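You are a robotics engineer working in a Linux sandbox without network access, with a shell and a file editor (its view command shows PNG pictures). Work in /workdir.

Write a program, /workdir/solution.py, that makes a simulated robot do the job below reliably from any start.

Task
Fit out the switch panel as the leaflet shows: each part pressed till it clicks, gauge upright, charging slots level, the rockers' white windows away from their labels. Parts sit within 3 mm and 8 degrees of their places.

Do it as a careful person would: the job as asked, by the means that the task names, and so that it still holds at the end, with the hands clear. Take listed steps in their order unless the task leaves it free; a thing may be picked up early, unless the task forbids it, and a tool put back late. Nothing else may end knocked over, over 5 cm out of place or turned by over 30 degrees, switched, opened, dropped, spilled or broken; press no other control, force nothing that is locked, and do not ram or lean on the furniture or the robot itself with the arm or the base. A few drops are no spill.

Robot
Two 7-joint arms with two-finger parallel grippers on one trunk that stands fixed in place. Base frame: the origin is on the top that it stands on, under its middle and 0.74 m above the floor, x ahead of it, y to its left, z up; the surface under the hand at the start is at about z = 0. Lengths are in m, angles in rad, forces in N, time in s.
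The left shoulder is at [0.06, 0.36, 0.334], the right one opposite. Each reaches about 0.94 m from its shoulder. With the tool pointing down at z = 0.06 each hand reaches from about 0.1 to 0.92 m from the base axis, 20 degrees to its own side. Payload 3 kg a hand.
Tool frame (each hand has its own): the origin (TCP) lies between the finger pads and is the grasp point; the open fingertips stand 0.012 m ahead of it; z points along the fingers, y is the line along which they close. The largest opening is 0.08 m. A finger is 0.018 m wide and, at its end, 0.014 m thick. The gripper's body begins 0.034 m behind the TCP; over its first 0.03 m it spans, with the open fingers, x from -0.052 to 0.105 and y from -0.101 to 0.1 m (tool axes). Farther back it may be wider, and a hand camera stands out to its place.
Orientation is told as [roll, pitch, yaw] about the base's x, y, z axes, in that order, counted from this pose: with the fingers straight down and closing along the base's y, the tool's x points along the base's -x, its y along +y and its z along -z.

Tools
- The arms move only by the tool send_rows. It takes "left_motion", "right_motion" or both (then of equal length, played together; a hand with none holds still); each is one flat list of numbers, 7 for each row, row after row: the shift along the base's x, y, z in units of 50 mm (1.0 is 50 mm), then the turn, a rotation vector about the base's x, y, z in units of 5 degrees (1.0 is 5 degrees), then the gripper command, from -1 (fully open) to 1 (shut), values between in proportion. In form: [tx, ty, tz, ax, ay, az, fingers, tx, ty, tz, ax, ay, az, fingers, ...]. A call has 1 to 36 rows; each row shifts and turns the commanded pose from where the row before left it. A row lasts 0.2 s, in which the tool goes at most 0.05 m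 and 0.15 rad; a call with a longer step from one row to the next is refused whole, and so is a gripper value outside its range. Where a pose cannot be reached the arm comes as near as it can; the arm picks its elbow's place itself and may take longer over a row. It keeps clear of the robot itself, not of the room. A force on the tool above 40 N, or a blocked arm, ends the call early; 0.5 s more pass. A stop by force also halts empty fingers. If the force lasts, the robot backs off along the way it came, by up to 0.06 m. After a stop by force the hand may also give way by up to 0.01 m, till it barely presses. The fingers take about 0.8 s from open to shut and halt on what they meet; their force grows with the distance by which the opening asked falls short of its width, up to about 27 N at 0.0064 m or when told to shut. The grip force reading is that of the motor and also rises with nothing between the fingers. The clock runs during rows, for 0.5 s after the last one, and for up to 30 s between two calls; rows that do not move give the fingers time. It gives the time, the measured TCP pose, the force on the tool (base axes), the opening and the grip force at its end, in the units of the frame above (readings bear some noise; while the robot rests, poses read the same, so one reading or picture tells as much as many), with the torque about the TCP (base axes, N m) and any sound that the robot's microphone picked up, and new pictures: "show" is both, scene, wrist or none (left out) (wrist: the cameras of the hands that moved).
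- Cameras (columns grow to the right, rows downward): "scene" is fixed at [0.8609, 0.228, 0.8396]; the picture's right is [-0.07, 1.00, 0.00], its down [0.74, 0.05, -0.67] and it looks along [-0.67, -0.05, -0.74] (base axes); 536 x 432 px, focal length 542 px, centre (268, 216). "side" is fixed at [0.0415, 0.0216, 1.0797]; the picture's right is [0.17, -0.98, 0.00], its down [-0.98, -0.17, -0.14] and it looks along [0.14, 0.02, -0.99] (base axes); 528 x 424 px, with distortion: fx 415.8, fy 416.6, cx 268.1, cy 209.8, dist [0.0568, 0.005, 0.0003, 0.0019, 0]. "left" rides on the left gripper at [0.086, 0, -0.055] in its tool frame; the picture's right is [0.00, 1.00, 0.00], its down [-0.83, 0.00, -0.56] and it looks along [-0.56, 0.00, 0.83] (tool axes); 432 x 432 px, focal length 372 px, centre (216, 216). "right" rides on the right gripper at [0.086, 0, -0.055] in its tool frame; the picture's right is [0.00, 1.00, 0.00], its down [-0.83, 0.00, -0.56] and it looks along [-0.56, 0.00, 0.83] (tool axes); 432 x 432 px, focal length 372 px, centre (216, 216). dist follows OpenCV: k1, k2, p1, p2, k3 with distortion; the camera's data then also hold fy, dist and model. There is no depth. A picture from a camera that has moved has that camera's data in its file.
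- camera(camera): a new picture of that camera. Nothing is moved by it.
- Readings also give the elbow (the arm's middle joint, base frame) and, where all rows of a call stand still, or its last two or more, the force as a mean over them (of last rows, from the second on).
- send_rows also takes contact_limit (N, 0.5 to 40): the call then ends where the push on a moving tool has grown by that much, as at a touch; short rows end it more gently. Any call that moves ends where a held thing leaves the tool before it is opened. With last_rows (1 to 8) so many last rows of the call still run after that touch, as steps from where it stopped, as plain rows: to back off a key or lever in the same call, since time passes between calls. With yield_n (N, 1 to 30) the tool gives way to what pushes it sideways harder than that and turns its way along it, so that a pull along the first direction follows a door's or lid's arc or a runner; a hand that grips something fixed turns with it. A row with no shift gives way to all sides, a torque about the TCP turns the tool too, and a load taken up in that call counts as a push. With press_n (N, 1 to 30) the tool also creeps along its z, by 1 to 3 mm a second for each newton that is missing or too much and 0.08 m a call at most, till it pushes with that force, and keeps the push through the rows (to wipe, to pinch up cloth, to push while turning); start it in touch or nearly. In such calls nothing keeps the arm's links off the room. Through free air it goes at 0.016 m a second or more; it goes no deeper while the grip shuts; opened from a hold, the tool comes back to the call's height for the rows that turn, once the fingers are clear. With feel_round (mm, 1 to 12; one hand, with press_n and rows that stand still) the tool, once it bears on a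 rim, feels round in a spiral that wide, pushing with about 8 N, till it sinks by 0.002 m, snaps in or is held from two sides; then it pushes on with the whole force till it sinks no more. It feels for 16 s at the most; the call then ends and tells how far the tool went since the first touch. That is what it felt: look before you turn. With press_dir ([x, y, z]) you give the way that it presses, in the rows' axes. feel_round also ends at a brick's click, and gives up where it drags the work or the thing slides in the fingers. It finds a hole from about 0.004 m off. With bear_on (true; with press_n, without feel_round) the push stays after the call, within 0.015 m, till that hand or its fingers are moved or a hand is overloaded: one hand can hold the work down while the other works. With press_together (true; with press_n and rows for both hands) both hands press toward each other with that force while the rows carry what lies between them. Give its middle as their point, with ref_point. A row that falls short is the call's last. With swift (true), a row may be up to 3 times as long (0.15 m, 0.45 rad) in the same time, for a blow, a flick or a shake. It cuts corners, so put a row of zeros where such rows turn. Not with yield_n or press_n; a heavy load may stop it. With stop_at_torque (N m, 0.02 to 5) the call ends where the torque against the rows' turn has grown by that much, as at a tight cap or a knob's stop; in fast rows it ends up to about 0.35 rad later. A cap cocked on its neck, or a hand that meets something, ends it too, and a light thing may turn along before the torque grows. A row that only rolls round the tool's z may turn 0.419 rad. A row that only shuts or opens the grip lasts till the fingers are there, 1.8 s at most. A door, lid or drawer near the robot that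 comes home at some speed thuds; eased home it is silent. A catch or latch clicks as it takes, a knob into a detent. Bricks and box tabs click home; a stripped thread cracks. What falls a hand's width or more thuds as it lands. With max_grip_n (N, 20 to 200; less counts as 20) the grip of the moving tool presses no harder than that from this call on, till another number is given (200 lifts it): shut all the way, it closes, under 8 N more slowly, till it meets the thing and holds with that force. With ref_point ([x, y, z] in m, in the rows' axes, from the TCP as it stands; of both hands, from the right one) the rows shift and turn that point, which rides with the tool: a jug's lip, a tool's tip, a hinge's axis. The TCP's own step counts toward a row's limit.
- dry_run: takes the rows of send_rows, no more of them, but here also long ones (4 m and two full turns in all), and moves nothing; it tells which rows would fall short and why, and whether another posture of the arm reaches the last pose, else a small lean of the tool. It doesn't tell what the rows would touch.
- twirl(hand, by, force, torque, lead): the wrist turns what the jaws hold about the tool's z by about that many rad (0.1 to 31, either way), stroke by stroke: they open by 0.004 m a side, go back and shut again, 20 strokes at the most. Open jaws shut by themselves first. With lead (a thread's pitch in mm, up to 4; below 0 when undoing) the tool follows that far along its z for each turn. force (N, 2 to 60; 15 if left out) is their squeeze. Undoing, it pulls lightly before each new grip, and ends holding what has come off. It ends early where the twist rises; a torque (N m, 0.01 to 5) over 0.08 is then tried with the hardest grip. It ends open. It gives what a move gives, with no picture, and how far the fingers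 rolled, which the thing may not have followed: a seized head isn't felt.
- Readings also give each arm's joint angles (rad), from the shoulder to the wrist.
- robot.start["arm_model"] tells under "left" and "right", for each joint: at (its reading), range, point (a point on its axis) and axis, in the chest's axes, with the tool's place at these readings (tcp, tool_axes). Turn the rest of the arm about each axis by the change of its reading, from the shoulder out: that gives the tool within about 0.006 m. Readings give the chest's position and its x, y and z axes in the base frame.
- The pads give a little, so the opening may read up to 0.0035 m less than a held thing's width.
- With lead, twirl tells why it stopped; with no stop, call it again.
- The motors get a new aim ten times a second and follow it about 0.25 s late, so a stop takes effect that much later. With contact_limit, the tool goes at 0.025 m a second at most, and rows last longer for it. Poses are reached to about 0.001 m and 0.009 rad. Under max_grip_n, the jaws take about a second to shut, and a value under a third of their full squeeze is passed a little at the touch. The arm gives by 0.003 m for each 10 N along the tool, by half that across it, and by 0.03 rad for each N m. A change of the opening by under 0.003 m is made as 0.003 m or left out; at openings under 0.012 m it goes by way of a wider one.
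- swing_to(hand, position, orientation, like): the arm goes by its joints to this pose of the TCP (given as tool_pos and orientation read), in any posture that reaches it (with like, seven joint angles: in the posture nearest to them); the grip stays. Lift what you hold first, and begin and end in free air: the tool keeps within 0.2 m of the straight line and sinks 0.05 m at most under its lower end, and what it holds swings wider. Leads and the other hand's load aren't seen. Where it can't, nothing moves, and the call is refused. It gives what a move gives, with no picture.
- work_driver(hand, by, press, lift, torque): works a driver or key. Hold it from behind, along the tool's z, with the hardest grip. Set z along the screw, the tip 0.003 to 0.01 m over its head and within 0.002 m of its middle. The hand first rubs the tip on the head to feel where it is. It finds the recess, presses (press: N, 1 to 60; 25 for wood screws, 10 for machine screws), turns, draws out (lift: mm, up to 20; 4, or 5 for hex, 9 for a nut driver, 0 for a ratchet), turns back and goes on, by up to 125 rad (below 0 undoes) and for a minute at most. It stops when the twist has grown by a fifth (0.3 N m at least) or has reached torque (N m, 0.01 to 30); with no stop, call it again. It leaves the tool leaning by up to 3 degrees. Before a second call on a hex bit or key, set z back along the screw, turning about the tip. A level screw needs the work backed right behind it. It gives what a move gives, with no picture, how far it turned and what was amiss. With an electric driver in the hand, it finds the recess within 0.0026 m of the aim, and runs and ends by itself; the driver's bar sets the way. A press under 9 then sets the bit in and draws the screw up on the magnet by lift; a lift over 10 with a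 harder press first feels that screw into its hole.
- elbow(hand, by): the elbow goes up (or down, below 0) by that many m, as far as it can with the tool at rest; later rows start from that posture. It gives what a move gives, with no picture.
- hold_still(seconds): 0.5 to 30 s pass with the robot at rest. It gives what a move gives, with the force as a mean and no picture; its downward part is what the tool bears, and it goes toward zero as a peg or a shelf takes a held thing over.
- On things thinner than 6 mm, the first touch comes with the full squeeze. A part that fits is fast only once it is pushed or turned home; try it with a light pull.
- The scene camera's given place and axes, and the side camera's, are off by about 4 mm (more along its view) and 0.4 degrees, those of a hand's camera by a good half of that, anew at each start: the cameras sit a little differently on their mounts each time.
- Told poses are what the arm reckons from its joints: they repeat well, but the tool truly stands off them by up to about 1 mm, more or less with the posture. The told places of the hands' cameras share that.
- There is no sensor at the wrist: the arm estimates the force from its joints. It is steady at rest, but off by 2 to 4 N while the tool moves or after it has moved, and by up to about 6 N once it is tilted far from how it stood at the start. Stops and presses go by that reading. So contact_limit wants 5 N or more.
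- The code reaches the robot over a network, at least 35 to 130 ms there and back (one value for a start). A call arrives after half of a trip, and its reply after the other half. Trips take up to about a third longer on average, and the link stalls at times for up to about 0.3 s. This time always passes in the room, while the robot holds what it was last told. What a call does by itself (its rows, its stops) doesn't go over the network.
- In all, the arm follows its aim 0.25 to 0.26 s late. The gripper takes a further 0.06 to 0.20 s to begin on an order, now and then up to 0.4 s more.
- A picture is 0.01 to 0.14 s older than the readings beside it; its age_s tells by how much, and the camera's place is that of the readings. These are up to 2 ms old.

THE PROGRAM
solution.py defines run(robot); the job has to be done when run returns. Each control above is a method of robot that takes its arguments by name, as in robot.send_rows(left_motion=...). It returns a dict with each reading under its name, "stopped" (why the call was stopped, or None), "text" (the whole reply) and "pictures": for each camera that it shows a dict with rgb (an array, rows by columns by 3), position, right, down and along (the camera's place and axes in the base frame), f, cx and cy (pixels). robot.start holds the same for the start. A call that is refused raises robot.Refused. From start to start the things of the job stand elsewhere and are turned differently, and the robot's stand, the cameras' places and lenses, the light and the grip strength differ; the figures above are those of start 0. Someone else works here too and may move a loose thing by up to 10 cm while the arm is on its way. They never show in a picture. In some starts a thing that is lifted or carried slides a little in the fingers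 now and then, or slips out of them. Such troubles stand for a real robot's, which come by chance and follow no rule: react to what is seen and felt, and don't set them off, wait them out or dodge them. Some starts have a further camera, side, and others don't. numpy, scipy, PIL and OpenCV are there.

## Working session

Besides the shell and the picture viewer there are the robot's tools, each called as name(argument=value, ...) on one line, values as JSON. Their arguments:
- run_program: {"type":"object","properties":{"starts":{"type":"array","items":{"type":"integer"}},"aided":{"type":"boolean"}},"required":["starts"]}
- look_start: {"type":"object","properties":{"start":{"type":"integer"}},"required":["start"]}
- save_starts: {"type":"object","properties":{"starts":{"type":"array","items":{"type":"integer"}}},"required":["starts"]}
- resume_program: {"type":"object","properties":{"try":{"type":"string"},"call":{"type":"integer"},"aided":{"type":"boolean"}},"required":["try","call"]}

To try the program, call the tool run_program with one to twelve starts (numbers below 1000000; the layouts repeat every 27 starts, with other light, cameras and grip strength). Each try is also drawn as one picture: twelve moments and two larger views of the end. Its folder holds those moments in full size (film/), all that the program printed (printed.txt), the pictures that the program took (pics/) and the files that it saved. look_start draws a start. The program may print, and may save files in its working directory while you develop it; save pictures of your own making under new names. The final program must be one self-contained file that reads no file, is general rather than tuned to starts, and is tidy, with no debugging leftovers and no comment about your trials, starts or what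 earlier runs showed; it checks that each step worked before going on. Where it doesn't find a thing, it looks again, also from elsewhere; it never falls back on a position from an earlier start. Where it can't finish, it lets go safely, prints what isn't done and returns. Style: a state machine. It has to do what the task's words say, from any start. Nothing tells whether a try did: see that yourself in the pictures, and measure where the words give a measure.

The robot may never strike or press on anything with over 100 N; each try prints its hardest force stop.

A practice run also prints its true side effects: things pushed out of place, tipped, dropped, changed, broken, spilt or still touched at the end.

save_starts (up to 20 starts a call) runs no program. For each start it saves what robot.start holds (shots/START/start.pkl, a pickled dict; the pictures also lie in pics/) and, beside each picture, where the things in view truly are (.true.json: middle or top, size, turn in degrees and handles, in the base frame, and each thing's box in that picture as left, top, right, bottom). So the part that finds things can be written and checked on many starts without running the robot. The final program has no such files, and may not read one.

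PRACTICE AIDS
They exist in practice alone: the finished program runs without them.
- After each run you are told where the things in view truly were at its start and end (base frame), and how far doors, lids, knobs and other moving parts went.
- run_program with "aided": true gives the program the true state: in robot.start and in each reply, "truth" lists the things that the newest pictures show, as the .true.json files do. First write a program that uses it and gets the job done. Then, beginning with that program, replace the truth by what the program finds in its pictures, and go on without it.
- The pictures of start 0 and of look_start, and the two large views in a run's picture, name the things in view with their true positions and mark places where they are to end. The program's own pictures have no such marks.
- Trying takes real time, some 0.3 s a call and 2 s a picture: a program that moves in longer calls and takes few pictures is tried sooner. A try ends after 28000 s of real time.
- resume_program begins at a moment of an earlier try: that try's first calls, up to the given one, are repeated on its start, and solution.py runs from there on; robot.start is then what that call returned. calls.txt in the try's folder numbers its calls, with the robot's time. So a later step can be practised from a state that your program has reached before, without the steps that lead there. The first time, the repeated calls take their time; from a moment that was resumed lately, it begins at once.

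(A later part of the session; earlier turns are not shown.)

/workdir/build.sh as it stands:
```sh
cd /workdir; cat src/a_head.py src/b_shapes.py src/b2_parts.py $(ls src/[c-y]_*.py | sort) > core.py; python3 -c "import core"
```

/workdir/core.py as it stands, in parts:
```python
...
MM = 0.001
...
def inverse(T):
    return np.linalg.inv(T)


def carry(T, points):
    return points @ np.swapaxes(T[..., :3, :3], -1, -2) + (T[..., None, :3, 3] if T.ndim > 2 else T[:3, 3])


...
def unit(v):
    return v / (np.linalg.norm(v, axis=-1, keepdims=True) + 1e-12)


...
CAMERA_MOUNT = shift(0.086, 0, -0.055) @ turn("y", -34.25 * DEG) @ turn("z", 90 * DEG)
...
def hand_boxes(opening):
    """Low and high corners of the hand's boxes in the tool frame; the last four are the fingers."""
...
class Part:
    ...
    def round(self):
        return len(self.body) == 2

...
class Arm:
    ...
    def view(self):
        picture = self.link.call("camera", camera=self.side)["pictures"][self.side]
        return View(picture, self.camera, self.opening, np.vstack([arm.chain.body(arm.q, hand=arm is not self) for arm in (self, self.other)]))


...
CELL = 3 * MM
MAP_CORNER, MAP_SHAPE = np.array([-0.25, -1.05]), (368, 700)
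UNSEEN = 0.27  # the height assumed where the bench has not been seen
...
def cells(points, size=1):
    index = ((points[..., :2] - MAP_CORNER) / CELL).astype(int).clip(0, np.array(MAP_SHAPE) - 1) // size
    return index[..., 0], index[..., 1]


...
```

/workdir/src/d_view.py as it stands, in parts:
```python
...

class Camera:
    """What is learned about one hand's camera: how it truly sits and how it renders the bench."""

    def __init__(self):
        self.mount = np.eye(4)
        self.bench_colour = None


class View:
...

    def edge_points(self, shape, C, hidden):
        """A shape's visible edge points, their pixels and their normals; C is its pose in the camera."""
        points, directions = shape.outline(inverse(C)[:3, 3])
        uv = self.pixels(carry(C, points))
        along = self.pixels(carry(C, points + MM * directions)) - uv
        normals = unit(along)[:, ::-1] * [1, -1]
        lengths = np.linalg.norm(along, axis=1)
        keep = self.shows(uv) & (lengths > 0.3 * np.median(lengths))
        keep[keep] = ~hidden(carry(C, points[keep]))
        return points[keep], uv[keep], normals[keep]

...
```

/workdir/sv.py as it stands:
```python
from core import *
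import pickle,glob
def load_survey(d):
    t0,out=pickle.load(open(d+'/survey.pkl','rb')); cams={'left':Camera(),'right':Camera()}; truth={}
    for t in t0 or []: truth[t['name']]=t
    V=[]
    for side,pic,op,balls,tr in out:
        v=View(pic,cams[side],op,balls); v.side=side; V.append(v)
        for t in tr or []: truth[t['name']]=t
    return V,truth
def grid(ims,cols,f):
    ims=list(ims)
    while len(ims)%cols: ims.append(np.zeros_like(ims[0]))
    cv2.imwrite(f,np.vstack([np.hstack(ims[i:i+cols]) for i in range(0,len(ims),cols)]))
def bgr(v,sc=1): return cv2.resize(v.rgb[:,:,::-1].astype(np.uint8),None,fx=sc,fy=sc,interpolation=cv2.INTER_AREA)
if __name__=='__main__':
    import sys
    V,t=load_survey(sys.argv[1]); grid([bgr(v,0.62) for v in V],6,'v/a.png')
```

View /workdir/v/a.png

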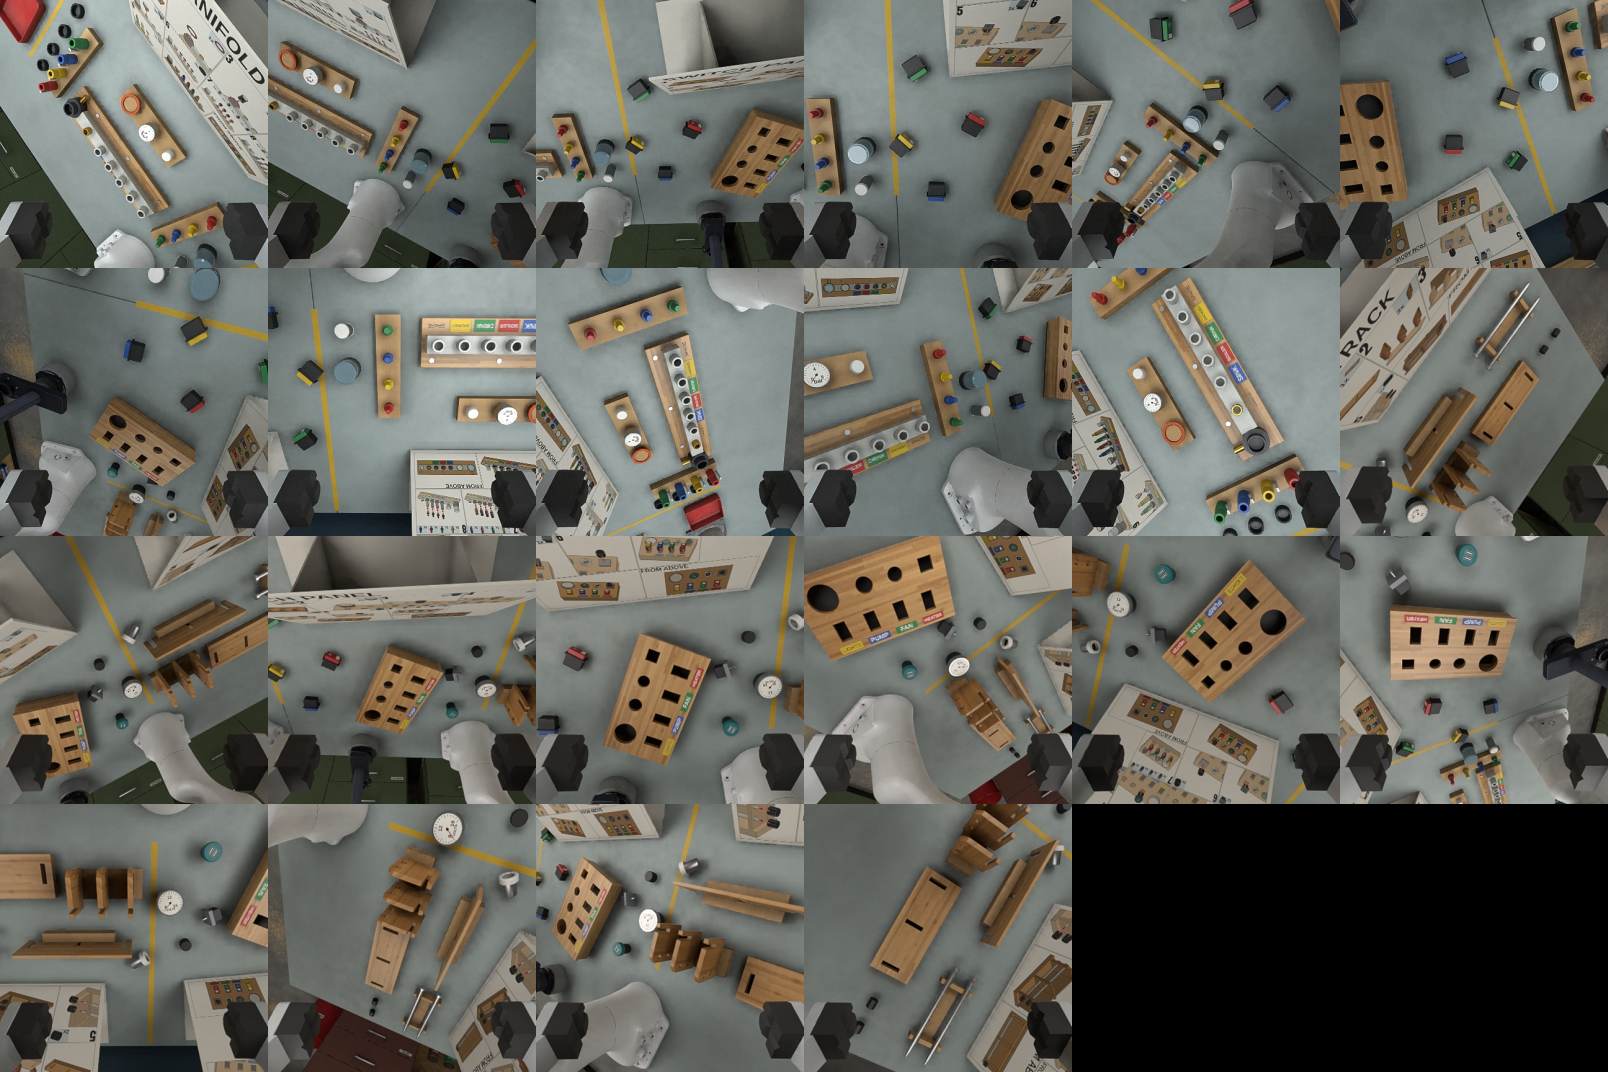

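```bash
cd /workdir; cat > t12.py <<'EOF'
from sv import *
import sys
V,truth=load_survey(sys.argv[1])
ims=[]
for side in ('left','right'):
    px=np.vstack([cv2.GaussianBlur(v.rgb,(0,0),1.2)[::3,::3].reshape(-1,3) for v in V if v.side==side])
    lg=np.log(px+4); a=lg[:,0]-lg[:,1]; b=lg[:,2]-lg[:,1]; l=lg.mean(1)
    H,_,_=np.histogram2d(a,b,200,[[-.5,.5],[-.5,.5]]); i,j=np.unravel_index(ndimage.gaussian_filter(H,2).argmax(),H.shape); a0,b0=-.5+(i+.5)/200,-.5+(j+.5)/200
    m=np.hypot(a-a0,b-b0)<0.03; print(side,a0,b0,np.percentile(np.exp(l[m]),[1,10,50,90,99]),m.mean())
    ims.append(cv2.resize((255*(np.log1p(H)/np.log1p(H.max()))).astype(np.uint8),None,fx=2.16,fy=2.16)[...,None].repeat(3,2))
    for v in [v for v in V if v.side==side][2:7:2]+[[v for v in V if v.side==side][7]]:
        lg=np.log(cv2.GaussianBlur(v.rgb,(0,0),1.2)+4); A=lg[...,0]-lg[...,1]-a0; B=lg[...,2]-lg[...,1]-b0
        ims.append(np.dstack([128+B*900,128+(lg.mean(2)-np.log(110))*100,128+A*900]).clip(0,255).astype(np.uint8))
grid([cv2.resize(i,None,fx=.75,fy=.75) for i in ims],5,'v/a.png')
EOF
python3 t12.py runs/012_start28; python3 t12.py runs/012_start27;
```

```text
left -0.07750000000000001 -0.012500000000000011 [ 62.81700623  93.52629852 129.25297546 159.37483521 180.46544434] 0.5352702370931538
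right -0.04249999999999998 -0.03749999999999998 [ 60.96707756  91.44242401 114.46363831 133.91509552 149.81464111] 0.46708403479236815
left -0.03249999999999997 -0.04249999999999998 [ 60.42774357  90.0151329  118.44736099 142.30227356 153.48846786] 0.5142308501683501
right -0.04749999999999999 -0.007500000000000007 [ 65.02350357  96.73312607 126.69514465 144.05537567 154.89968018] 0.49053030303030304
```

View /workdir/v/a.png

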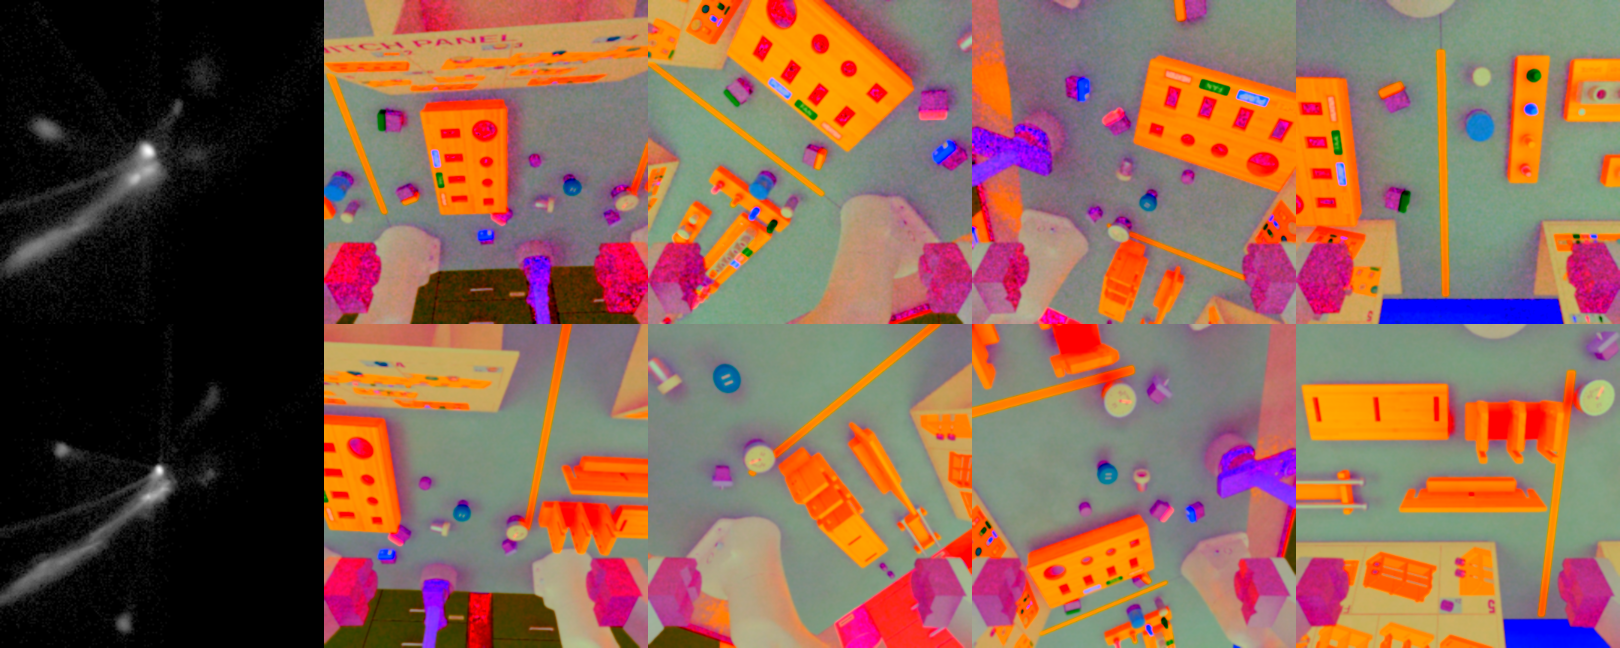

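run_program(starts=[29,30,31,32,33,34,35,36,37,38,39,40], aided=true)

```text
start 29: the program ran to its end; ended at 82 s after 51 calls; force stops 0; side effects: none; picture: runs/013_start29/film.png
truly, at the start (base frame, m): switch panel middle [0.277, -0.089, 0.026], turned -90.0 degrees; battery gauge middle [0.198, -0.354, 0.02], turned -18.0 degrees; charging outlet middle [0.446, -0.329, 0.021], turned 113.0 degrees; power outlet middle [0.408, -0.115, 0.015], turned -79.0 degrees; dimmer unit middle [0.299, -0.302, 0.016], turned -124.0 degrees; dimmer knob middle [0.099, -0.229, 0.01], turned -118.0 degrees; yellow rocker switch middle [0.252, 0.165, 0.012], turned 139.0 degrees; blue rocker switch middle [0.328, 0.092, 0.012], turned 162.0 degrees; green rocker switch middle [0.16, -0.09, 0.012], turned 179.0 degrees; red rocker switch middle [0.391, 0.07, 0.012], turned 178.0 degrees; leaflet middle [0.577, -0.059, 0.133], turned -86.0 degrees; rack back board middle [0.39, -0.545, 0.049], turned -90.0 degrees; rack upright middle [0.267, -0.428, 0.058], turned -90.0 degrees; rack upright middle [0.267, -0.48, 0.058], turned -90.0 degrees; back board holder middle [0.39, -0.545, 0.012], turned -90.0 degrees; rack upright middle [0.267, -0.532, 0.058], turned -90.0 degrees
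truly, at the end (base frame, m): switch panel middle [0.277, -0.089, 0.026], turned -90.0 degrees; battery gauge middle [0.198, -0.354, 0.02], turned -18.0 degrees; charging outlet middle [0.446, -0.329, 0.021], turned 113.0 degrees; power outlet middle [0.408, -0.115, 0.015], turned -79.0 degrees; dimmer unit middle [0.299, -0.302, 0.016], turned -124.0 degrees; dimmer knob middle [0.099, -0.229, 0.01], turned -118.0 degrees; yellow rocker switch middle [0.252, 0.165, 0.012], turned 139.0 degrees; blue rocker switch middle [0.328, 0.092, 0.012], turned 162.0 degrees; green rocker switch middle [0.16, -0.09, 0.012], turned 179.0 degrees; red rocker switch middle [0.391, 0.07, 0.012], turned 178.0 degrees
qerr [ 0.21 -0.01 -0.22  0.    0.02 -0.01 -0.01]
qerr [-0.27  0.    0.28  0.   -0.01 -0.    0.01]
qerr [ 0.14 -0.01 -0.15 -0.    0.01 -0.01 -0.01]
qerr [ 0.14 -0.   -0.13  0.   -0.01 -0.    0.01]
74.13731336593628

start 30: the program ran to its end; ended at 76 s after 51 calls; force stops 0; side effects: none; picture: runs/013_start30/film.png
truly, at the start (base frame, m): switch panel middle [0.278, -0.324, 0.026], turned -90.0 degrees; battery gauge middle [0.121, -0.497, 0.02], turned -25.0 degrees; charging outlet middle [0.16, -0.235, 0.021], turned 139.0 degrees; power outlet middle [0.427, -0.36, 0.015], turned 79.0 degrees; dimmer unit middle [0.159, -0.599, 0.016], turned -175.0 degrees; dimmer knob middle [0.426, -0.612, 0.01], turned -84.0 degrees; yellow rocker switch middle [0.433, -0.276, 0.012], turned 149.0 degrees; blue rocker switch middle [0.131, -0.123, 0.012], turned -162.0 degrees; green rocker switch middle [0.284, -0.085, 0.012], turned -103.0 degrees; red rocker switch middle [0.352, -0.507, 0.012], turned 126.0 degrees; leaflet middle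 [0.599, -0.315, 0.133], turned -90.0 degrees; rack upright middle [0.267, -0.678, 0.058], turned -90.0 degrees; rack upright middle [0.267, -0.73, 0.058], turned -90.0 degrees; rack back board middle [0.39, -0.795, 0.049], turned -90.0 degrees; multimeter middle [0.93, -0.11, 0.177], turned 90.0 degrees; upright holder middle [0.26, -0.73, 0.012], turned -90.0 degrees
truly, at the end (base frame, m): switch panel middle [0.278, -0.324, 0.026], turned -90.0 degrees; battery gauge middle [0.121, -0.497, 0.02], turned -25.0 degrees; charging outlet middle [0.16, -0.235, 0.021], turned 139.0 degrees; power outlet middle [0.427, -0.36, 0.015], turned 79.0 degrees; dimmer unit middle [0.159, -0.599, 0.016], turned -175.0 degrees; dimmer knob middle [0.426, -0.612, 0.01], turned -84.0 degrees; yellow rocker switch middle [0.433, -0.276, 0.012], turned 149.0 degrees; blue rocker switch middle [0.131, -0.123, 0.012], turned -162.0 degrees; green rocker switch middle [0.284, -0.085, 0.012], turned -103.0 degrees; red rocker switch middle [0.352, -0.507, 0.012], turned 126.0 degrees; rack upright middle [0.267, -0.73, 0.058], turned -90.0 degrees; rack upright middle [0.267, -0.782, 0.058], turned -90.0 degrees
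qerr [ 0.15 -0.   -0.15  0.    0.   -0.   -0.01]
qerr [ 0.16 -0.01 -0.16  0.    0.01 -0.   -0.  ]
qerr [-0.11  0.    0.12 -0.   -0.    0.    0.  ]
qerr [ 0.15 -0.01 -0.16  0.    0.02 -0.01 -0.01]
qerr [-0.11 -0.    0.11  0.   -0.01  0.    0.01]
71.55884194374084

start 31: the program ran to its end; ended at 77 s after 51 calls; force stops 0; side effects: none; picture: runs/013_start31/film.png
truly, at the start (base frame, m): switch panel middle [0.279, 0.173, 0.026], turned -88.0 degrees; battery gauge middle [0.428, 0.181, 0.02], turned 93.0 degrees; charging outlet middle [0.181, -0.026, 0.021], turned -15.0 degrees; power outlet middle [0.266, -0.03, 0.015], turned -180.0 degrees; dimmer unit middle [0.448, 0.069, 0.016], turned 158.0 degrees; dimmer knob middle [0.335, -0.124, 0.01], turned -138.0 degrees; yellow rocker switch middle [0.418, 0.275, 0.012], turned 45.0 degrees; blue rocker switch middle [0.088, 0.196, 0.012], turned 59.0 degrees; green rocker switch middle [0.088, 0.125, 0.012], turned 12.0 degrees; red rocker switch middle [0.351, 0.374, 0.012], turned 63.0 degrees; leaflet middle [0.599, 0.185, 0.133], turned -90.0 degrees; red hose tail middle [0.381, 0.64, 0.031], turned -90.0 degrees; strainer bowl middle [0.3, 0.555, 0.028], turned -90.0 degrees; yellow hose tail middle [0.327, 0.64, 0.031], turned -90.0 degrees; hose tail holder middle [0.3, 0.64, 0.01], turned -90.0 degrees; strainer screen middle [0.22, 0.555, 0.026], turned -90.0 degrees
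truly, at the end (base frame, m): switch panel middle [0.279, 0.173, 0.026], turned -88.0 degrees; battery gauge middle [0.428, 0.181, 0.02], turned 93.0 degrees; charging outlet middle [0.181, -0.026, 0.021], turned -15.0 degrees; power outlet middle [0.266, -0.03, 0.015], turned -180.0 degrees; dimmer unit middle [0.448, 0.069, 0.016], turned 158.0 degrees; dimmer knob middle [0.335, -0.124, 0.01], turned -138.0 degrees; yellow rocker switch middle [0.418, 0.275, 0.012], turned 45.0 degrees; blue rocker switch middle [0.088, 0.196, 0.012], turned 59.0 degrees; green rocker switch middle [0.088, 0.125, 0.012], turned 12.0 degrees; red rocker switch middle [0.351, 0.374, 0.012], turned 63.0 degrees
truly, parts that move: label printer cover turns from 0 (shut) to 110 (open) degrees: -0 at the start, -0 to -0 on the way, -0 at the end; multimeter dial turns from 0 (shut) to 120 (open) degrees: 0 at the start, 0 to 0 on the way, 0 at the end
qerr [ 0.18 -0.01 -0.18 -0.    0.01 -0.   -0.01]
qerr [-0.17  0.    0.17  0.   -0.01 -0.    0.  ]
qerr [ 0.18 -0.01 -0.19  0.    0.02 -0.01 -0.01]
qerr [-0.11  0.    0.12 -0.   -0.01  0.    0.  ]
qerr [ 0.12 -0.   -0.11  0.   -0.01 -0.    0.01]
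66.242595911026

start 32: the program ran to its end; ended at 79 s after 51 calls; force stops 0; side effects: none; picture: runs/013_start32/film.png
truly, at the start (base frame, m): switch panel middle [0.293, -0.134, 0.026], turned -1.0 degrees; battery gauge middle [0.467, -0.3, 0.02], turned -6.0 degrees; charging outlet middle [0.319, 0.1, 0.021], turned -150.0 degrees; power outlet middle [0.304, -0.354, 0.015], turned 131.0 degrees; dimmer unit middle [0.465, -0.403, 0.016], turned 122.0 degrees; dimmer knob middle [0.291, 0.032, 0.01], turned 177.0 degrees; yellow rocker switch middle [0.349, 0.189, 0.012], turned 169.0 degrees; blue rocker switch middle [0.233, 0.004, 0.012], turned -34.0 degrees; green rocker switch middle [0.103, 0.215, 0.012], turned 58.0 degrees; red rocker switch middle [0.42, 0.18, 0.012], turned -22.0 degrees; leaflet middle [0.562, -0.029, 0.133], turned -89.0 degrees; rack upright middle [0.267, -0.428, 0.058], turned -90.0 degrees; red hose tail middle [0.381, 0.39, 0.031], turned -90.0 degrees; strainer bowl middle [0.3, 0.305, 0.028], turned -90.0 degrees; rack back board middle [0.39, -0.545, 0.049], turned -90.0 degrees; rack upright middle [0.267, -0.48, 0.058], turned -90.0 degrees
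truly, at the end (base frame, m): switch panel middle [0.293, -0.134, 0.026], turned -1.0 degrees; battery gauge middle [0.467, -0.3, 0.02], turned -6.0 degrees; charging outlet middle [0.319, 0.1, 0.021], turned -150.0 degrees; power outlet middle [0.304, -0.354, 0.015], turned 131.0 degrees; dimmer unit middle [0.465, -0.403, 0.016], turned 122.0 degrees; dimmer knob middle [0.291, 0.032, 0.01], turned 177.0 degrees; yellow rocker switch middle [0.349, 0.189, 0.012], turned 169.0 degrees; blue rocker switch middle [0.233, 0.004, 0.012], turned -34.0 degrees; red rocker switch middle [0.42, 0.18, 0.012], turned -22.0 degrees
truly, parts that move: multimeter dial turns from 0 (shut) to 120 (open) degrees: -0 at the start, -0 to -0 on the way, -0 at the end; crimper pump lever turns from 0 (shut) to 40 (open) degrees: -0 at the start, -0 to -0 on the way, -0 at the end
qerr [ 0.18 -0.01 -0.18 -0.    0.02 -0.   -0.01]
qerr [-0.16  0.    0.16 -0.   -0.01  0.01  0.01]
qerr [ 0.12 -0.   -0.11  0.   -0.01 -0.    0.01]
qerr [ 0.19 -0.01 -0.2   0.    0.02 -0.01 -0.01]
qerr [-0.2   0.    0.21 -0.   -0.01  0.    0.  ]
qerr [ 0.12 -0.   -0.12  0.   -0.01 -0.    0.01]
71.50373148918152

start 33: the program ran to its end; ended at 80 s after 51 calls; force stops 0; side effects: none; picture: runs/013_start33/film.png
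truly, at the start (base frame, m): switch panel middle [0.27, -0.015, 0.026], turned -90.0 degrees; battery gauge middle [0.272, -0.255, 0.02], turned 107.0 degrees; charging outlet middle [0.142, 0.069, 0.021], turned -22.0 degrees; power outlet middle [0.428, -0.054, 0.015], turned 26.0 degrees; dimmer unit middle [0.197, -0.281, 0.016], turned -67.0 degrees; dimmer knob middle [0.396, -0.266, 0.01], turned -89.0 degrees; yellow rocker switch middle [0.21, 0.252, 0.012], turned 166.0 degrees; blue rocker switch middle [0.374, -0.198, 0.012], turned -147.0 degrees; green rocker switch middle [0.203, 0.182, 0.012], turned -88.0 degrees; red rocker switch middle [0.386, 0.014, 0.012], turned -10.0 degrees; red hose tail middle [0.381, 0.44, 0.031], turned -90.0 degrees; leaflet middle [0.593, 0.027, 0.133], turned -89.0 degrees; yellow hose tail middle [0.327, 0.44, 0.031], turned -90.0 degrees; strainer bowl middle [0.3, 0.355, 0.028], turned -90.0 degrees; leaflet middle [0.599, 0.7, 0.133], turned -90.0 degrees; hose tail holder middle [0.3, 0.44, 0.01], turned -90.0 degrees
truly, at the end (base frame, m): switch panel middle [0.27, -0.015, 0.026], turned -90.0 degrees; battery gauge middle [0.272, -0.255, 0.02], turned 107.0 degrees; charging outlet middle [0.142, 0.069, 0.021], turned -22.0 degrees; power outlet middle [0.428, -0.054, 0.015], turned 26.0 degrees; dimmer unit middle [0.197, -0.281, 0.016], turned -67.0 degrees; dimmer knob middle [0.396, -0.266, 0.01], turned -89.0 degrees; yellow rocker switch middle [0.21, 0.252, 0.012], turned 166.0 degrees; blue rocker switch middle [0.374, -0.198, 0.012], turned -147.0 degrees; green rocker switch middle [0.203, 0.182, 0.012], turned -88.0 degrees; red rocker switch middle [0.386, 0.014, 0.012], turned -10.0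 degrees
qerr [ 0.22 -0.01 -0.23 -0.    0.02 -0.   -0.01]
qerr [ 0.18 -0.01 -0.19  0.    0.01 -0.01 -0.01]
qerr [-0.23  0.    0.23  0.   -0.01 -0.    0.01]
68.07167053222656

start 34: the program ran to its end; ended at 81 s after 51 calls; force stops 0; side effects: none; picture: runs/013_start34/film.png
truly, at the start (base frame, m): switch panel middle [0.229, -0.037, 0.026], turned 10.0 degrees; battery gauge middle [0.131, -0.208, 0.02], turned -127.0 degrees; charging outlet middle [0.422, -0.18, 0.021], turned -59.0 degrees; power outlet middle [0.363, -0.191, 0.015], turned 90.0 degrees; dimmer unit middle [0.413, -0.064, 0.016], turned 124.0 degrees; dimmer knob middle [0.423, -0.248, 0.01], turned -140.0 degrees; yellow rocker switch middle [0.252, 0.158, 0.012], turned 114.0 degrees; blue rocker switch middle [0.149, 0.227, 0.012], turned 161.0 degrees; green rocker switch middle [0.426, 0.268, 0.012], turned 55.0 degrees; red rocker switch middle [0.29, 0.269, 0.012], turned -147.0 degrees; leaflet middle [0.588, 0.015, 0.133], turned -93.0 degrees; heat gun middle [0.892, -0.007, 0.193], turned 82.0 degrees; strainer bowl middle [0.3, 0.405, 0.028], turned -90.0 degrees; yellow hose tail middle [0.327, 0.49, 0.031], turned -90.0 degrees; strainer screen middle [0.22, 0.405, 0.026], turned -90.0 degrees; blue hose tail middle [0.273, 0.49, 0.031], turned -90.0 degrees
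truly, at the end (base frame, m): switch panel middle [0.229, -0.037, 0.026], turned 10.0 degrees; battery gauge middle [0.131, -0.208, 0.02], turned -127.0 degrees; charging outlet middle [0.422, -0.18, 0.021], turned -59.0 degrees; power outlet middle [0.363, -0.191, 0.015], turned 90.0 degrees; dimmer unit middle [0.413, -0.064, 0.016], turned 124.0 degrees; dimmer knob middle [0.423, -0.248, 0.01], turned -140.0 degrees; yellow rocker switch middle [0.252, 0.158, 0.012], turned 114.0 degrees; blue rocker switch middle [0.149, 0.227, 0.012], turned 161.0 degrees; green rocker switch middle [0.426, 0.268, 0.012], turned 55.0 degrees; red rocker switch middle [0.29, 0.269, 0.012], turned -147.0 degrees
truly, parts that move: multimeter dial turns from 0 (shut) to 120 (open) degrees: 0 at the start, 0 to 0 on the way, 0 at the end
qerr [ 0.2  -0.01 -0.21  0.    0.02 -0.01 -0.  ]
qerr [-0.28  0.    0.29  0.   -0.01  0.    0.01]
qerr [ 0.13 -0.   -0.12  0.   -0.01  0.    0.01]
qerr [ 0.21 -0.01 -0.22  0.    0.02 -0.01 -0.01]
qerr [-0.26  0.    0.27  0.   -0.01  0.    0.01]
71.29344367980957

start 35: the program ran to its end; ended at 84 s after 51 calls; force stops 0; side effects: none; picture: runs/013_start35/film.png
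truly, at the start (base frame, m): switch panel middle [0.277, 0.127, 0.026], turned -177.0 degrees; battery gauge middle [0.368, -0.089, 0.02], turned 114.0 degrees; charging outlet middle [0.185, -0.126, 0.021], turned -161.0 degrees; power outlet middle [0.36, -0.167, 0.015], turned 120.0 degrees; dimmer unit middle [0.097, 0.059, 0.016], turned -81.0 degrees; dimmer knob middle [0.38, 0.007, 0.01], turned -71.0 degrees; yellow rocker switch middle [0.265, 0.259, 0.012], turned 173.0 degrees; blue rocker switch middle [0.411, 0.352, 0.012], turned -147.0 degrees; green rocker switch middle [0.372, 0.276, 0.012], turned -96.0 degrees; red rocker switch middle [0.235, 0.378, 0.012], turned 26.0 degrees; leaflet middle [0.573, 0.049, 0.133], turned -87.0 degrees; red hose tail middle [0.381, 0.54, 0.031], turned -90.0 degrees; yellow hose tail middle [0.327, 0.54, 0.031], turned -90.0 degrees; strainer bowl middle [0.3, 0.455, 0.028], turned -90.0 degrees; hose tail holder middle [0.3, 0.54, 0.01], turned -90.0 degrees; strainer screen middle [0.22, 0.455, 0.026], turned -90.0 degrees
truly, at the end (base frame, m): switch panel middle [0.277, 0.127, 0.026], turned -177.0 degrees; battery gauge middle [0.368, -0.089, 0.02], turned 114.0 degrees; charging outlet middle [0.185, -0.126, 0.021], turned -161.0 degrees; power outlet middle [0.36, -0.167, 0.015], turned 120.0 degrees; dimmer unit middle [0.097, 0.059, 0.016], turned -81.0 degrees; dimmer knob middle [0.38, 0.007, 0.01], turned -71.0 degrees; yellow rocker switch middle [0.265, 0.259, 0.012], turned 173.0 degrees; blue rocker switch middle [0.411, 0.352, 0.012], turned -147.0 degrees; green rocker switch middle [0.372, 0.276, 0.012], turned -96.0 degrees; red rocker switch middle [0.235, 0.378, 0.012], turned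 26.0 degrees
truly, parts that move: multimeter dial turns from 0 (shut) to 120 (open) degrees: -0 at the start, -0 to -0 on the way, -0 at the end; crimper pump lever turns from 0 (shut) to 40 (open) degrees: -0 at the start, -0 to -0 on the way, -0 at the end
qerr [ 0.22 -0.02 -0.24  0.01  0.02 -0.01 -0.01]
qerr [ 0.15  0.   -0.14  0.   -0.01 -0.    0.01]
qerr [ 0.19 -0.01 -0.2   0.    0.02 -0.01 -0.01]
qerr [-0.12 -0.    0.13  0.01 -0.01 -0.    0.  ]
qerr [ 0.11  0.   -0.1  -0.   -0.01 -0.    0.01]
74.481689453125

start 36: the program ran to its end; ended at 83 s after 51 calls; force stops 0; side effects: none; picture: runs/013_start36/film.png
truly, at the start (base frame, m): switch panel middle [0.27, -0.015, 0.026], turned -90.0 degrees; battery gauge middle [0.31, -0.21, 0.02], turned 10.0 degrees; charging outlet middle [0.449, -0.346, 0.021], turned -97.0 degrees; power outlet middle [0.113, -0.044, 0.015], turned 138.0 degrees; dimmer unit middle [0.45, -0.21, 0.016], turned 168.0 degrees; dimmer knob middle [0.383, -0.171, 0.01], turned 7.0 degrees; yellow rocker switch middle [0.104, 0.117, 0.012], turned 48.0 degrees; blue rocker switch middle [0.263, 0.217, 0.012], turned 169.0 degrees; green rocker switch middle [0.399, 0.079, 0.012], turned -128.0 degrees; red rocker switch middle [0.148, 0.195, 0.012], turned 106.0 degrees; leaflet middle [0.579, 0.08, 0.133], turned -85.0 degrees; rack back board middle [0.39, -0.495, 0.049], turned -90.0 degrees; rack upright middle [0.267, -0.378, 0.058], turned -90.0 degrees; rack upright middle [0.267, -0.43, 0.058], turned -90.0 degrees; back board holder middle [0.39, -0.495, 0.012], turned -90.0 degrees; rack upright middle [0.267, -0.482, 0.058], turned -90.0 degrees
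truly, at the end (base frame, m): switch panel middle [0.27, -0.015, 0.026], turned -90.0 degrees; battery gauge middle [0.31, -0.21, 0.02], turned 10.0 degrees; charging outlet middle [0.449, -0.346, 0.021], turned -97.0 degrees; power outlet middle [0.113, -0.044, 0.015], turned 138.0 degrees; dimmer unit middle [0.45, -0.21, 0.016], turned 168.0 degrees; dimmer knob middle [0.383, -0.171, 0.01], turned 7.0 degrees; yellow rocker switch middle [0.104, 0.117, 0.012], turned 48.0 degrees; blue rocker switch middle [0.263, 0.217, 0.012], turned 169.0 degrees; green rocker switch middle [0.399, 0.079, 0.012], turned -128.0 degrees; red rocker switch middle [0.148, 0.195, 0.012], turned 106.0 degrees
truly, parts that move: heat gun switch turns from -24 (shut) to 24 (open) degrees: -24 at the start, -24 to -24 on the way, -24 at the end; crimper release valve turns from 0 (shut) to 90 (open) degrees: 0 at the start, 0 to 0 on the way, 0 at the end
qerr [ 0.19 -0.01 -0.2   0.    0.01 -0.01 -0.01]
qerr [ 0.19 -0.01 -0.2   0.    0.02 -0.01 -0.01]
qerr [-0.21  0.    0.22 -0.   -0.01  0.    0.01]
qerr [ 0.11  0.   -0.11 -0.   -0.01  0.    0.01]
72.91277480125427

start 37: the program ran to its end; ended at 79 s after 51 calls; force stops 0; side effects: none; picture: runs/013_start37/film.png
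truly, at the start (base frame, m): switch panel middle [0.287, -0.167, 0.026], turned -80.0 degrees; battery gauge middle [0.231, -0.399, 0.02], turned -92.0 degrees; charging outlet middle [0.445, -0.247, 0.021], turned -105.0 degrees; power outlet middle [0.311, -0.364, 0.015], turned 58.0 degrees; dimmer unit middle [0.401, -0.354, 0.016], turned -102.0 degrees; dimmer knob middle [0.437, -0.421, 0.01], turned -155.0 degrees; yellow rocker switch middle [0.142, 0.209, 0.012], turned -11.0 degrees; blue rocker switch middle [0.322, 0.029, 0.012], turned -26.0 degrees; green rocker switch middle [0.07, -0.106, 0.012], turned 86.0 degrees; red rocker switch middle [0.197, 0.022, 0.012], turned 17.0 degrees; leaflet middle [0.599, -0.115, 0.133], turned -90.0 degrees; rack back board middle [0.39, -0.595, 0.049], turned -90.0 degrees; rack upright middle [0.267, -0.53, 0.058], turned -90.0 degrees; rack upright middle [0.267, -0.582, 0.058], turned -90.0 degrees; rack upright middle [0.267, -0.478, 0.058], turned -90.0 degrees; heat gun cord middle [0.815, 0.154, 0.165]
truly, at the end (base frame, m): switch panel middle [0.287, -0.167, 0.026], turned -80.0 degrees; battery gauge middle [0.231, -0.399, 0.02], turned -92.0 degrees; charging outlet middle [0.445, -0.247, 0.021], turned -105.0 degrees; power outlet middle [0.311, -0.364, 0.015], turned 58.0 degrees; dimmer unit middle [0.401, -0.354, 0.016], turned -102.0 degrees; dimmer knob middle [0.437, -0.421, 0.01], turned -155.0 degrees; yellow rocker switch middle [0.142, 0.209, 0.012], turned -11.0 degrees; blue rocker switch middle [0.322, 0.029, 0.012], turned -26.0 degrees; green rocker switch middle [0.07, -0.106, 0.012], turned 86.0 degrees; red rocker switch middle [0.197, 0.022, 0.012], turned 17.0 degrees
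truly, parts that move: heat gun switch turns from -24 (shut) to 24 (open) degrees: -24 at the start, -24 to -24 on the way, -24 at the end; multimeter dial turns from 0 (shut) to 120 (open) degrees: -0 at the start, -0 to -0 on the way, -0 at the end; label printer cover turns from 0 (shut) to 110 (open) degrees: -0 at the start, -0 to -0 on the way, -0 at the end
qerr [ 0.13  0.   -0.13  0.   -0.   -0.    0.  ]
qerr [ 0.16 -0.01 -0.17 -0.    0.01 -0.01 -0.  ]
qerr [-0.13  0.    0.13 -0.   -0.01  0.    0.01]
qerr [ 0.16 -0.01 -0.17  0.    0.01 -0.01 -0.01]
qerr [-0.11  0.    0.11 -0.   -0.    0.    0.  ]
74.35928177833557

start 38: the program ran to its end; ended at 79 s after 51 calls; force stops 0; side effects: none; picture: runs/013_start38/film.png
truly, at the start (base frame, m): switch panel middle [0.213, 0.045, 0.026], turned 177.0 degrees; battery gauge middle [0.233, -0.136, 0.02], turned 2.0 degrees; charging outlet middle [0.27, -0.208, 0.021], turned -66.0 degrees; power outlet middle [0.364, -0.192, 0.015], turned -79.0 degrees; dimmer unit middle [0.35, -0.12, 0.016], turned 31.0 degrees; dimmer knob middle [0.099, -0.079, 0.01], turned -44.0 degrees; yellow rocker switch middle [0.309, 0.224, 0.012], turned -135.0 degrees; blue rocker switch middle [0.396, -0.007, 0.012], turned -149.0 degrees; green rocker switch middle [0.177, 0.221, 0.012], turned -83.0 degrees; red rocker switch middle [0.254, 0.339, 0.012], turned 85.0 degrees; heat gun switch middle [0.817, -0.074, 0.219], turned to -24.0 degrees (shut -24.0, open 24.0); bench rag middle [0.85, -0.207, 0.162], its own corners [[0.95, -0.238, 0.161], [0.95, -0.237, 0.163], [0.753, -0.236, 0.163], [0.751, -0.236, 0.161]], 66% lying open; heat gun middle [0.842, -0.007, 0.193], turned 82.0 degrees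; leaflet middle [0.549, 0.035, 0.133], turned -90.0 degrees; multimeter middle [0.88, 0.24, 0.177], turned 90.0 degrees; red hose tail middle [0.331, 0.49, 0.031], turned -90.0 degrees
truly, at the end (base frame, m): switch panel middle [0.213, 0.045, 0.026], turned 177.0 degrees; battery gauge middle [0.233, -0.136, 0.02], turned 2.0 degrees; charging outlet middle [0.27, -0.208, 0.021], turned -66.0 degrees; power outlet middle [0.364, -0.192, 0.015], turned -79.0 degrees; dimmer unit middle [0.35, -0.12, 0.016], turned 31.0 degrees; dimmer knob middle [0.099, -0.079, 0.01], turned -44.0 degrees; yellow rocker switch middle [0.309, 0.224, 0.012], turned -135.0 degrees; blue rocker switch middle [0.396, -0.007, 0.012], turned -149.0 degrees; green rocker switch middle [0.177, 0.221, 0.012], turned -83.0 degrees; red rocker switch middle [0.254, 0.339, 0.012], turned 85.0 degrees
truly, parts that move: heat gun switch turns from -24 (shut) to 24 (open) degrees: -24 at the start, -24 to -24 on the way, -24 at the end; crimper release valve turns from 0 (shut) to 90 (open) degrees: 0 at the start, 0 to 0 on the way, 0 at the end
qerr [ 0.21 -0.01 -0.21  0.    0.02 -0.01 -0.01]
qerr [ 0.11 -0.   -0.11  0.   -0.01 -0.    0.01]
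qerr [ 0.19 -0.01 -0.2  -0.    0.02 -0.   -0.01]
qerr [-0.21  0.    0.21  0.   -0.01  0.    0.01]
qerr [ 0.11  0.   -0.1  -0.   -0.01 -0.    0.01]
72.04526329040527

start 39: the program ran to its end; ended at 82 s after 51 calls; force stops 0; side effects: none; picture: runs/013_start39/film.png
truly, at the start (base frame, m): switch panel middle [0.261, -0.035, 0.026], turned 87.0 degrees; battery gauge middle [0.18, -0.271, 0.02], turned 113.0 degrees; charging outlet middle [0.461, -0.35, 0.021], turned 66.0 degrees; power outlet middle [0.056, -0.118, 0.015], turned -36.0 degrees; dimmer unit middle [0.414, 0.049, 0.016], turned 140.0 degrees; dimmer knob middle [0.115, -0.077, 0.01], turned -79.0 degrees; yellow rocker switch middle [0.131, 0.154, 0.012], turned -138.0 degrees; blue rocker switch middle [0.426, 0.121, 0.012], turned -136.0 degrees; green rocker switch middle [0.255, 0.246, 0.012], turned -68.0 degrees; red rocker switch middle [0.395, -0.035, 0.012], turned -158.0 degrees; leaflet middle [0.584, 0.024, 0.133], turned -88.0 degrees; strainer bowl middle [0.3, 0.355, 0.028], turned -90.0 degrees; rack back board middle [0.39, -0.495, 0.049], turned -90.0 degrees; rack upright middle [0.267, -0.378, 0.058], turned -90.0 degrees; back board holder middle [0.39, -0.495, 0.012], turned -90.0 degrees; rack upright middle [0.267, -0.43, 0.058], turned -90.0 degrees
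truly, at the end (base frame, m): switch panel middle [0.261, -0.035, 0.026], turned 87.0 degrees; battery gauge middle [0.18, -0.271, 0.02], turned 113.0 degrees; charging outlet middle [0.461, -0.35, 0.021], turned 66.0 degrees; power outlet middle [0.056, -0.118, 0.015], turned -36.0 degrees; dimmer unit middle [0.414, 0.049, 0.016], turned 140.0 degrees; dimmer knob middle [0.115, -0.077, 0.01], turned -79.0 degrees; yellow rocker switch middle [0.131, 0.154, 0.012], turned -138.0 degrees; blue rocker switch middle [0.426, 0.121, 0.012], turned -136.0 degrees; green rocker switch middle [0.255, 0.246, 0.012], turned -68.0 degrees; red rocker switch middle [0.395, -0.035, 0.012], turned -158.0 degrees
truly, parts that move: label printer cover turns from 0 (shut) to 110 (open) degrees: -0 at the start, -0 to -0 on the way, -0 at the end; multimeter dial turns from 0 (shut) to 120 (open) degrees: -0 at the start, -0 to -0 on the way, -0 at the end
qerr [ 0.2  -0.02 -0.21  0.01  0.02 -0.01 -0.01]
qerr [-0.23  0.01  0.24 -0.   -0.01  0.01  0.01]
qerr [ 0.19 -0.01 -0.2   0.    0.02 -0.01 -0.01]
qerr [-0.14  0.    0.14 -0.   -0.01  0.01  0.  ]
68.96262335777283

start 40: the program ran to its end; ended at 82 s after 51 calls; force stops 0; side effects: none; picture: runs/013_start40/film.png
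truly, at the start (base frame, m): switch panel middle [0.27, -0.015, 0.026], turned -90.0 degrees; battery gauge middle [0.274, -0.23, 0.02], turned -9.0 degrees; charging outlet middle [0.442, -0.14, 0.021], turned 82.0 degrees; power outlet middle [0.448, -0.224, 0.015], turned -106.0 degrees; dimmer unit middle [0.433, 0.047, 0.016], turned 107.0 degrees; dimmer knob middle [0.148, -0.252, 0.01], turned -44.0 degrees; yellow rocker switch middle [0.236, 0.248, 0.012], turned 102.0 degrees; blue rocker switch middle [0.124, 0.087, 0.012], turned 20.0 degrees; green rocker switch middle [0.391, 0.174, 0.012], turned 104.0 degrees; red rocker switch middle [0.444, -0.033, 0.012], turned 116.0 degrees; leaflet middle [0.599, -0.015, 0.133], turned -90.0 degrees; red hose tail middle [0.381, 0.44, 0.031], turned -90.0 degrees; strainer bowl middle [0.3, 0.355, 0.028], turned -90.0 degrees; yellow hose tail middle [0.327, 0.44, 0.031], turned -90.0 degrees; hose tail holder middle [0.3, 0.44, 0.01], turned -90.0 degrees; blue hose tail middle [0.273, 0.44, 0.031], turned -90.0 degrees
truly, at the end (base frame, m): switch panel middle [0.27, -0.015, 0.026], turned -90.0 degrees; battery gauge middle [0.274, -0.23, 0.02], turned -9.0 degrees; charging outlet middle [0.442, -0.14, 0.021], turned 82.0 degrees; power outlet middle [0.448, -0.224, 0.015], turned -106.0 degrees; dimmer unit middle [0.433, 0.047, 0.016], turned 107.0 degrees; dimmer knob middle [0.148, -0.252, 0.01], turned -44.0 degrees; yellow rocker switch middle [0.236, 0.248, 0.012], turned 102.0 degrees; blue rocker switch middle [0.124, 0.087, 0.012], turned 20.0 degrees; green rocker switch middle [0.391, 0.174, 0.012], turned 104.0 degrees; red rocker switch middle [0.444, -0.033, 0.012], turned 116.0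 degrees
qerr [ 0.19 -0.01 -0.2   0.    0.02 -0.01 -0.01]
qerr [ 0.12 -0.   -0.11  0.   -0.01 -0.    0.01]
qerr [ 0.19 -0.01 -0.21  0.01  0.02 -0.02 -0.01]
qerr [-0.27 -0.    0.28  0.01 -0.01 -0.    0.01]
qerr [ 0.11 -0.   -0.11  0.   -0.01 -0.    0.01]
67.98410105705261
```

```bash
cd /workdir; python3 - <<'EOF'
s=open('src/d_view.py').read()
a=s.index('class Camera:'); b=s.index('    def edge_points')
s=s[:a]+'''def tints(rgb):
    """Log red over green, log blue over green and log brightness."""
    logs = np.log(cv2.GaussianBlur(rgb, (0, 0), 1.0) + 2)
    return np.dstack([logs[..., 0] - logs[..., 1], logs[..., 2] - logs[..., 1], logs.mean(2)])


class Camera:
    """What is learned about one hand's camera: how it truly sits and how it renders the bench."""

    def __init__(self):
        self.mount = np.eye(4)
        self.bench_tint = None

    def learn_bench(self, views):
        """The bench has the commonest tint in pictures taken from high up."""
        values = np.vstack([tints(view.rgb)[::3, ::3].reshape(-1, 3) for view in views])
        counts, *bins = np.histogram2d(values[:, 0], values[:, 1], 200, [[-0.5, 0.5]] * 2)
        peak = np.unravel_index(ndimage.gaussian_filter(counts, 1.5).argmax(), counts.shape)
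        near = np.hypot(values[:, 0] - bins[0][peak[0]], values[:, 1] - bins[1][peak[1]]) < 0.025
        self.bench_tint = np.median(values[near], 0)


class View:
    """A picture from a hand's camera, and the robot's body as it stood then."""

    def __init__(self, picture, camera, opening, robot_balls=np.zeros((0, 4))):
        self.camera, self.opening, self.robot_balls = camera, opening, robot_balls
        self.focal = np.array([picture["f"], picture.get("fy", picture["f"])])
        self.centre = np.array([picture["cx"], picture["cy"]]) - 0.5
        self.rgb = picture["rgb"].astype(np.float32)
        if picture.get("dist") is not None:
            K = np.array([[self.focal[0], 0, self.centre[0]], [0, self.focal[1], self.centre[1]], [0, 0, 1]])
            self.rgb = cv2.undistort(self.rgb, K, np.array(picture["dist"], float))
        axes = np.column_stack([picture["right"], picture["down"], picture["along"]])
        self.told = pose(picture["position"], Rotation.from_matrix(axes).as_matrix())
        self.tool = self.told @ inverse(CAMERA_MOUNT)
        self.size = np.array(self.rgb.shape[1::-1])
        self.smooth = cv2.GaussianBlur(self.rgb, (0, 0), 0.7)

    @property
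    def pose(self):
        return self.told @ self.camera.mount

    def pixels(self, points):
        """Pixel places of points given in the camera's frame."""
        return points[..., :2] / np.maximum(points[..., 2:], 1e-3) * self.focal + self.centre

    def project(self, points):
        return self.pixels(carry(inverse(self.pose), points))

    def shows(self, uv, border=4):
        return ((uv > border) & (uv < self.size - 1 - border)).all(-1)

    def silhouette(self, clouds):
        """A mask of the convex outlines of clouds given in the base frame."""
        mask = np.zeros(self.size[::-1], np.uint8)
        for cloud in clouds:
            cv2.fillConvexPoly(mask, cv2.convexHull(self.project(cloud).clip(-3000, 3000).round().astype(np.int32)), 1)
        return mask

    @functools.cached_property
    def unblocked(self):
        """1 where the robot does not hide the bench."""
        fingers = [carry(self.tool, np.array(list(itertools.product(*zip(low - MM, high + MM))))) for low, high in hand_boxes(self.opening)[4:]]
        blocked = self.silhouette(fingers) > 0
        rays = unit(np.dstack([(np.indices(self.size).T - self.centre) / self.focal, np.ones(self.size[::-1])]))[::2, ::2]
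        centres = carry(inverse(self.pose), self.robot_balls[:, :3])
        distances = np.linalg.norm(centres, axis=1)
        cosines = np.sqrt(np.maximum(1 - (self.robot_balls[:, 3] / distances) ** 2, 0))
        behind = (rays @ unit(centres).T > cosines).any(2)
        return 1 - (blocked | (cv2.resize(behind.astype(np.uint8), self.size.tolist()) > 0)).astype(np.float32)

    @functools.cached_property
    def tints(self):
        """Each pixel's tint relative to the bench in this picture's light."""
        values = tints(self.rgb) - self.camera.bench_tint
        bench = (np.hypot(values[..., 0], values[..., 1]) < 0.025) & (abs(values[..., 2]) < 0.7)
        values[..., 2] -= np.median(np.r_[values[bench, 2], np.zeros(3000)])
        return values

    @functools.cached_property
    def bare_bench(self):
        """255 where the picture surely shows nothing but the bench."""
        bench = (np.hypot(self.tints[..., 0], self.tints[..., 1]) < 0.03) & (self.tints[..., 2] > -0.9) & (self.tints[..., 2] < 0.45)
        bench = cv2.morphologyEx(bench.astype(np.uint8), cv2.MORPH_CLOSE, np.ones((3, 3))) * self.unblocked.astype(np.uint8)
        _, labels, stats, _ = cv2.connectedComponentsWithStats(cv2.erode(bench, np.ones((4, 4)), borderValue=0), connectivity=4)
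        return np.uint8(255) * ((stats[:, cv2.CC_STAT_AREA] > 400)[labels] & (labels > 0))

    def on_map(self, image, height):
        """An image of this view laid out on the map's cells at a height."""
        K = np.array([[self.focal[0], 0, self.centre[0]], [0, self.focal[1], self.centre[1]], [0, 0, 1]])
        cell_to_point = np.array([[0, CELL, MAP_CORNER[0] + CELL / 2], [CELL, 0, MAP_CORNER[1] + CELL / 2], [0, 0, height], [0, 0, 1]])
        H = K @ inverse(self.pose)[:3] @ cell_to_point
        laid = cv2.warpPerspective(image, H, MAP_SHAPE[::-1], flags=cv2.INTER_LINEAR | cv2.WARP_INVERSE_MAP)
        laid[H[2, 0] * np.arange(MAP_SHAPE[1]) + H[2, 1] * np.arange(MAP_SHAPE[0])[:, None] + H[2, 2] < 0] = 0
        return laid

'''+s[b:]
open('src/d_view.py','w').write(s)
EOF
cat > src/g_find.py <<'EOF'
# ================================================================================ finding things

def mean_on_map(views, image_of, height):
    """The mean over the views of an image's values at the map's cells."""
    total = sum(view.on_map(image_of(view) * view.unblocked, height) for view in views)
    return total / np.maximum(sum(view.on_map(view.unblocked, height) for view in views), 1)


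def carve(views):
    """Upper bounds for the heights on the bench: a line of sight to bare bench passes through free air."""
    roof = np.full(MAP_SHAPE, UNSEEN, np.float32)
    for height in np.r_[np.arange(0.26, 0.12, -0.014), np.arange(0.12, 0.005, -0.006)]:
        roof[np.max([view.on_map(view.bare_bench, height) for view in views], 0) > 127] = height
    roof[roof < 9 * MM] = 0
    return roof
EOF
sh build.sh; cat > t13.py <<'EOF'
from sv import *
import sys,time
ims=[]
for d in sys.argv[1:]:
    V,truth=load_survey(glob.glob(f'runs/01[23]_start{d}')[0]); t=time.time()
    for side in ('left','right'):
        vs=[v for v in V if v.side==side]; vs[0].camera.learn_bench(vs)
    roof=carve(V); print(time.time()-t)
    im=cv2.applyColorMap((np.sqrt(roof/0.27)*255).astype(np.uint8),cv2.COLORMAP_TURBO)
    for t in truth.values():
        c=cells(np.array(t['centre'])); cv2.circle(im,(int(c[1]),int(c[0])),1,(255,255,255),-1)
    ims.append(cv2.resize(im[50:340,60:640],None,fx=1.4,fy=1.4,interpolation=cv2.INTER_NEAREST))
grid(ims,2,'v/a.png')
EOF
python3 t13.py 27 28 29 30 31 32
```

```text
1.4162917137145996
1.3560054302215576
1.3379366397857666
1.2937428951263428
1.250359296798706
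1.2633469104766846
```

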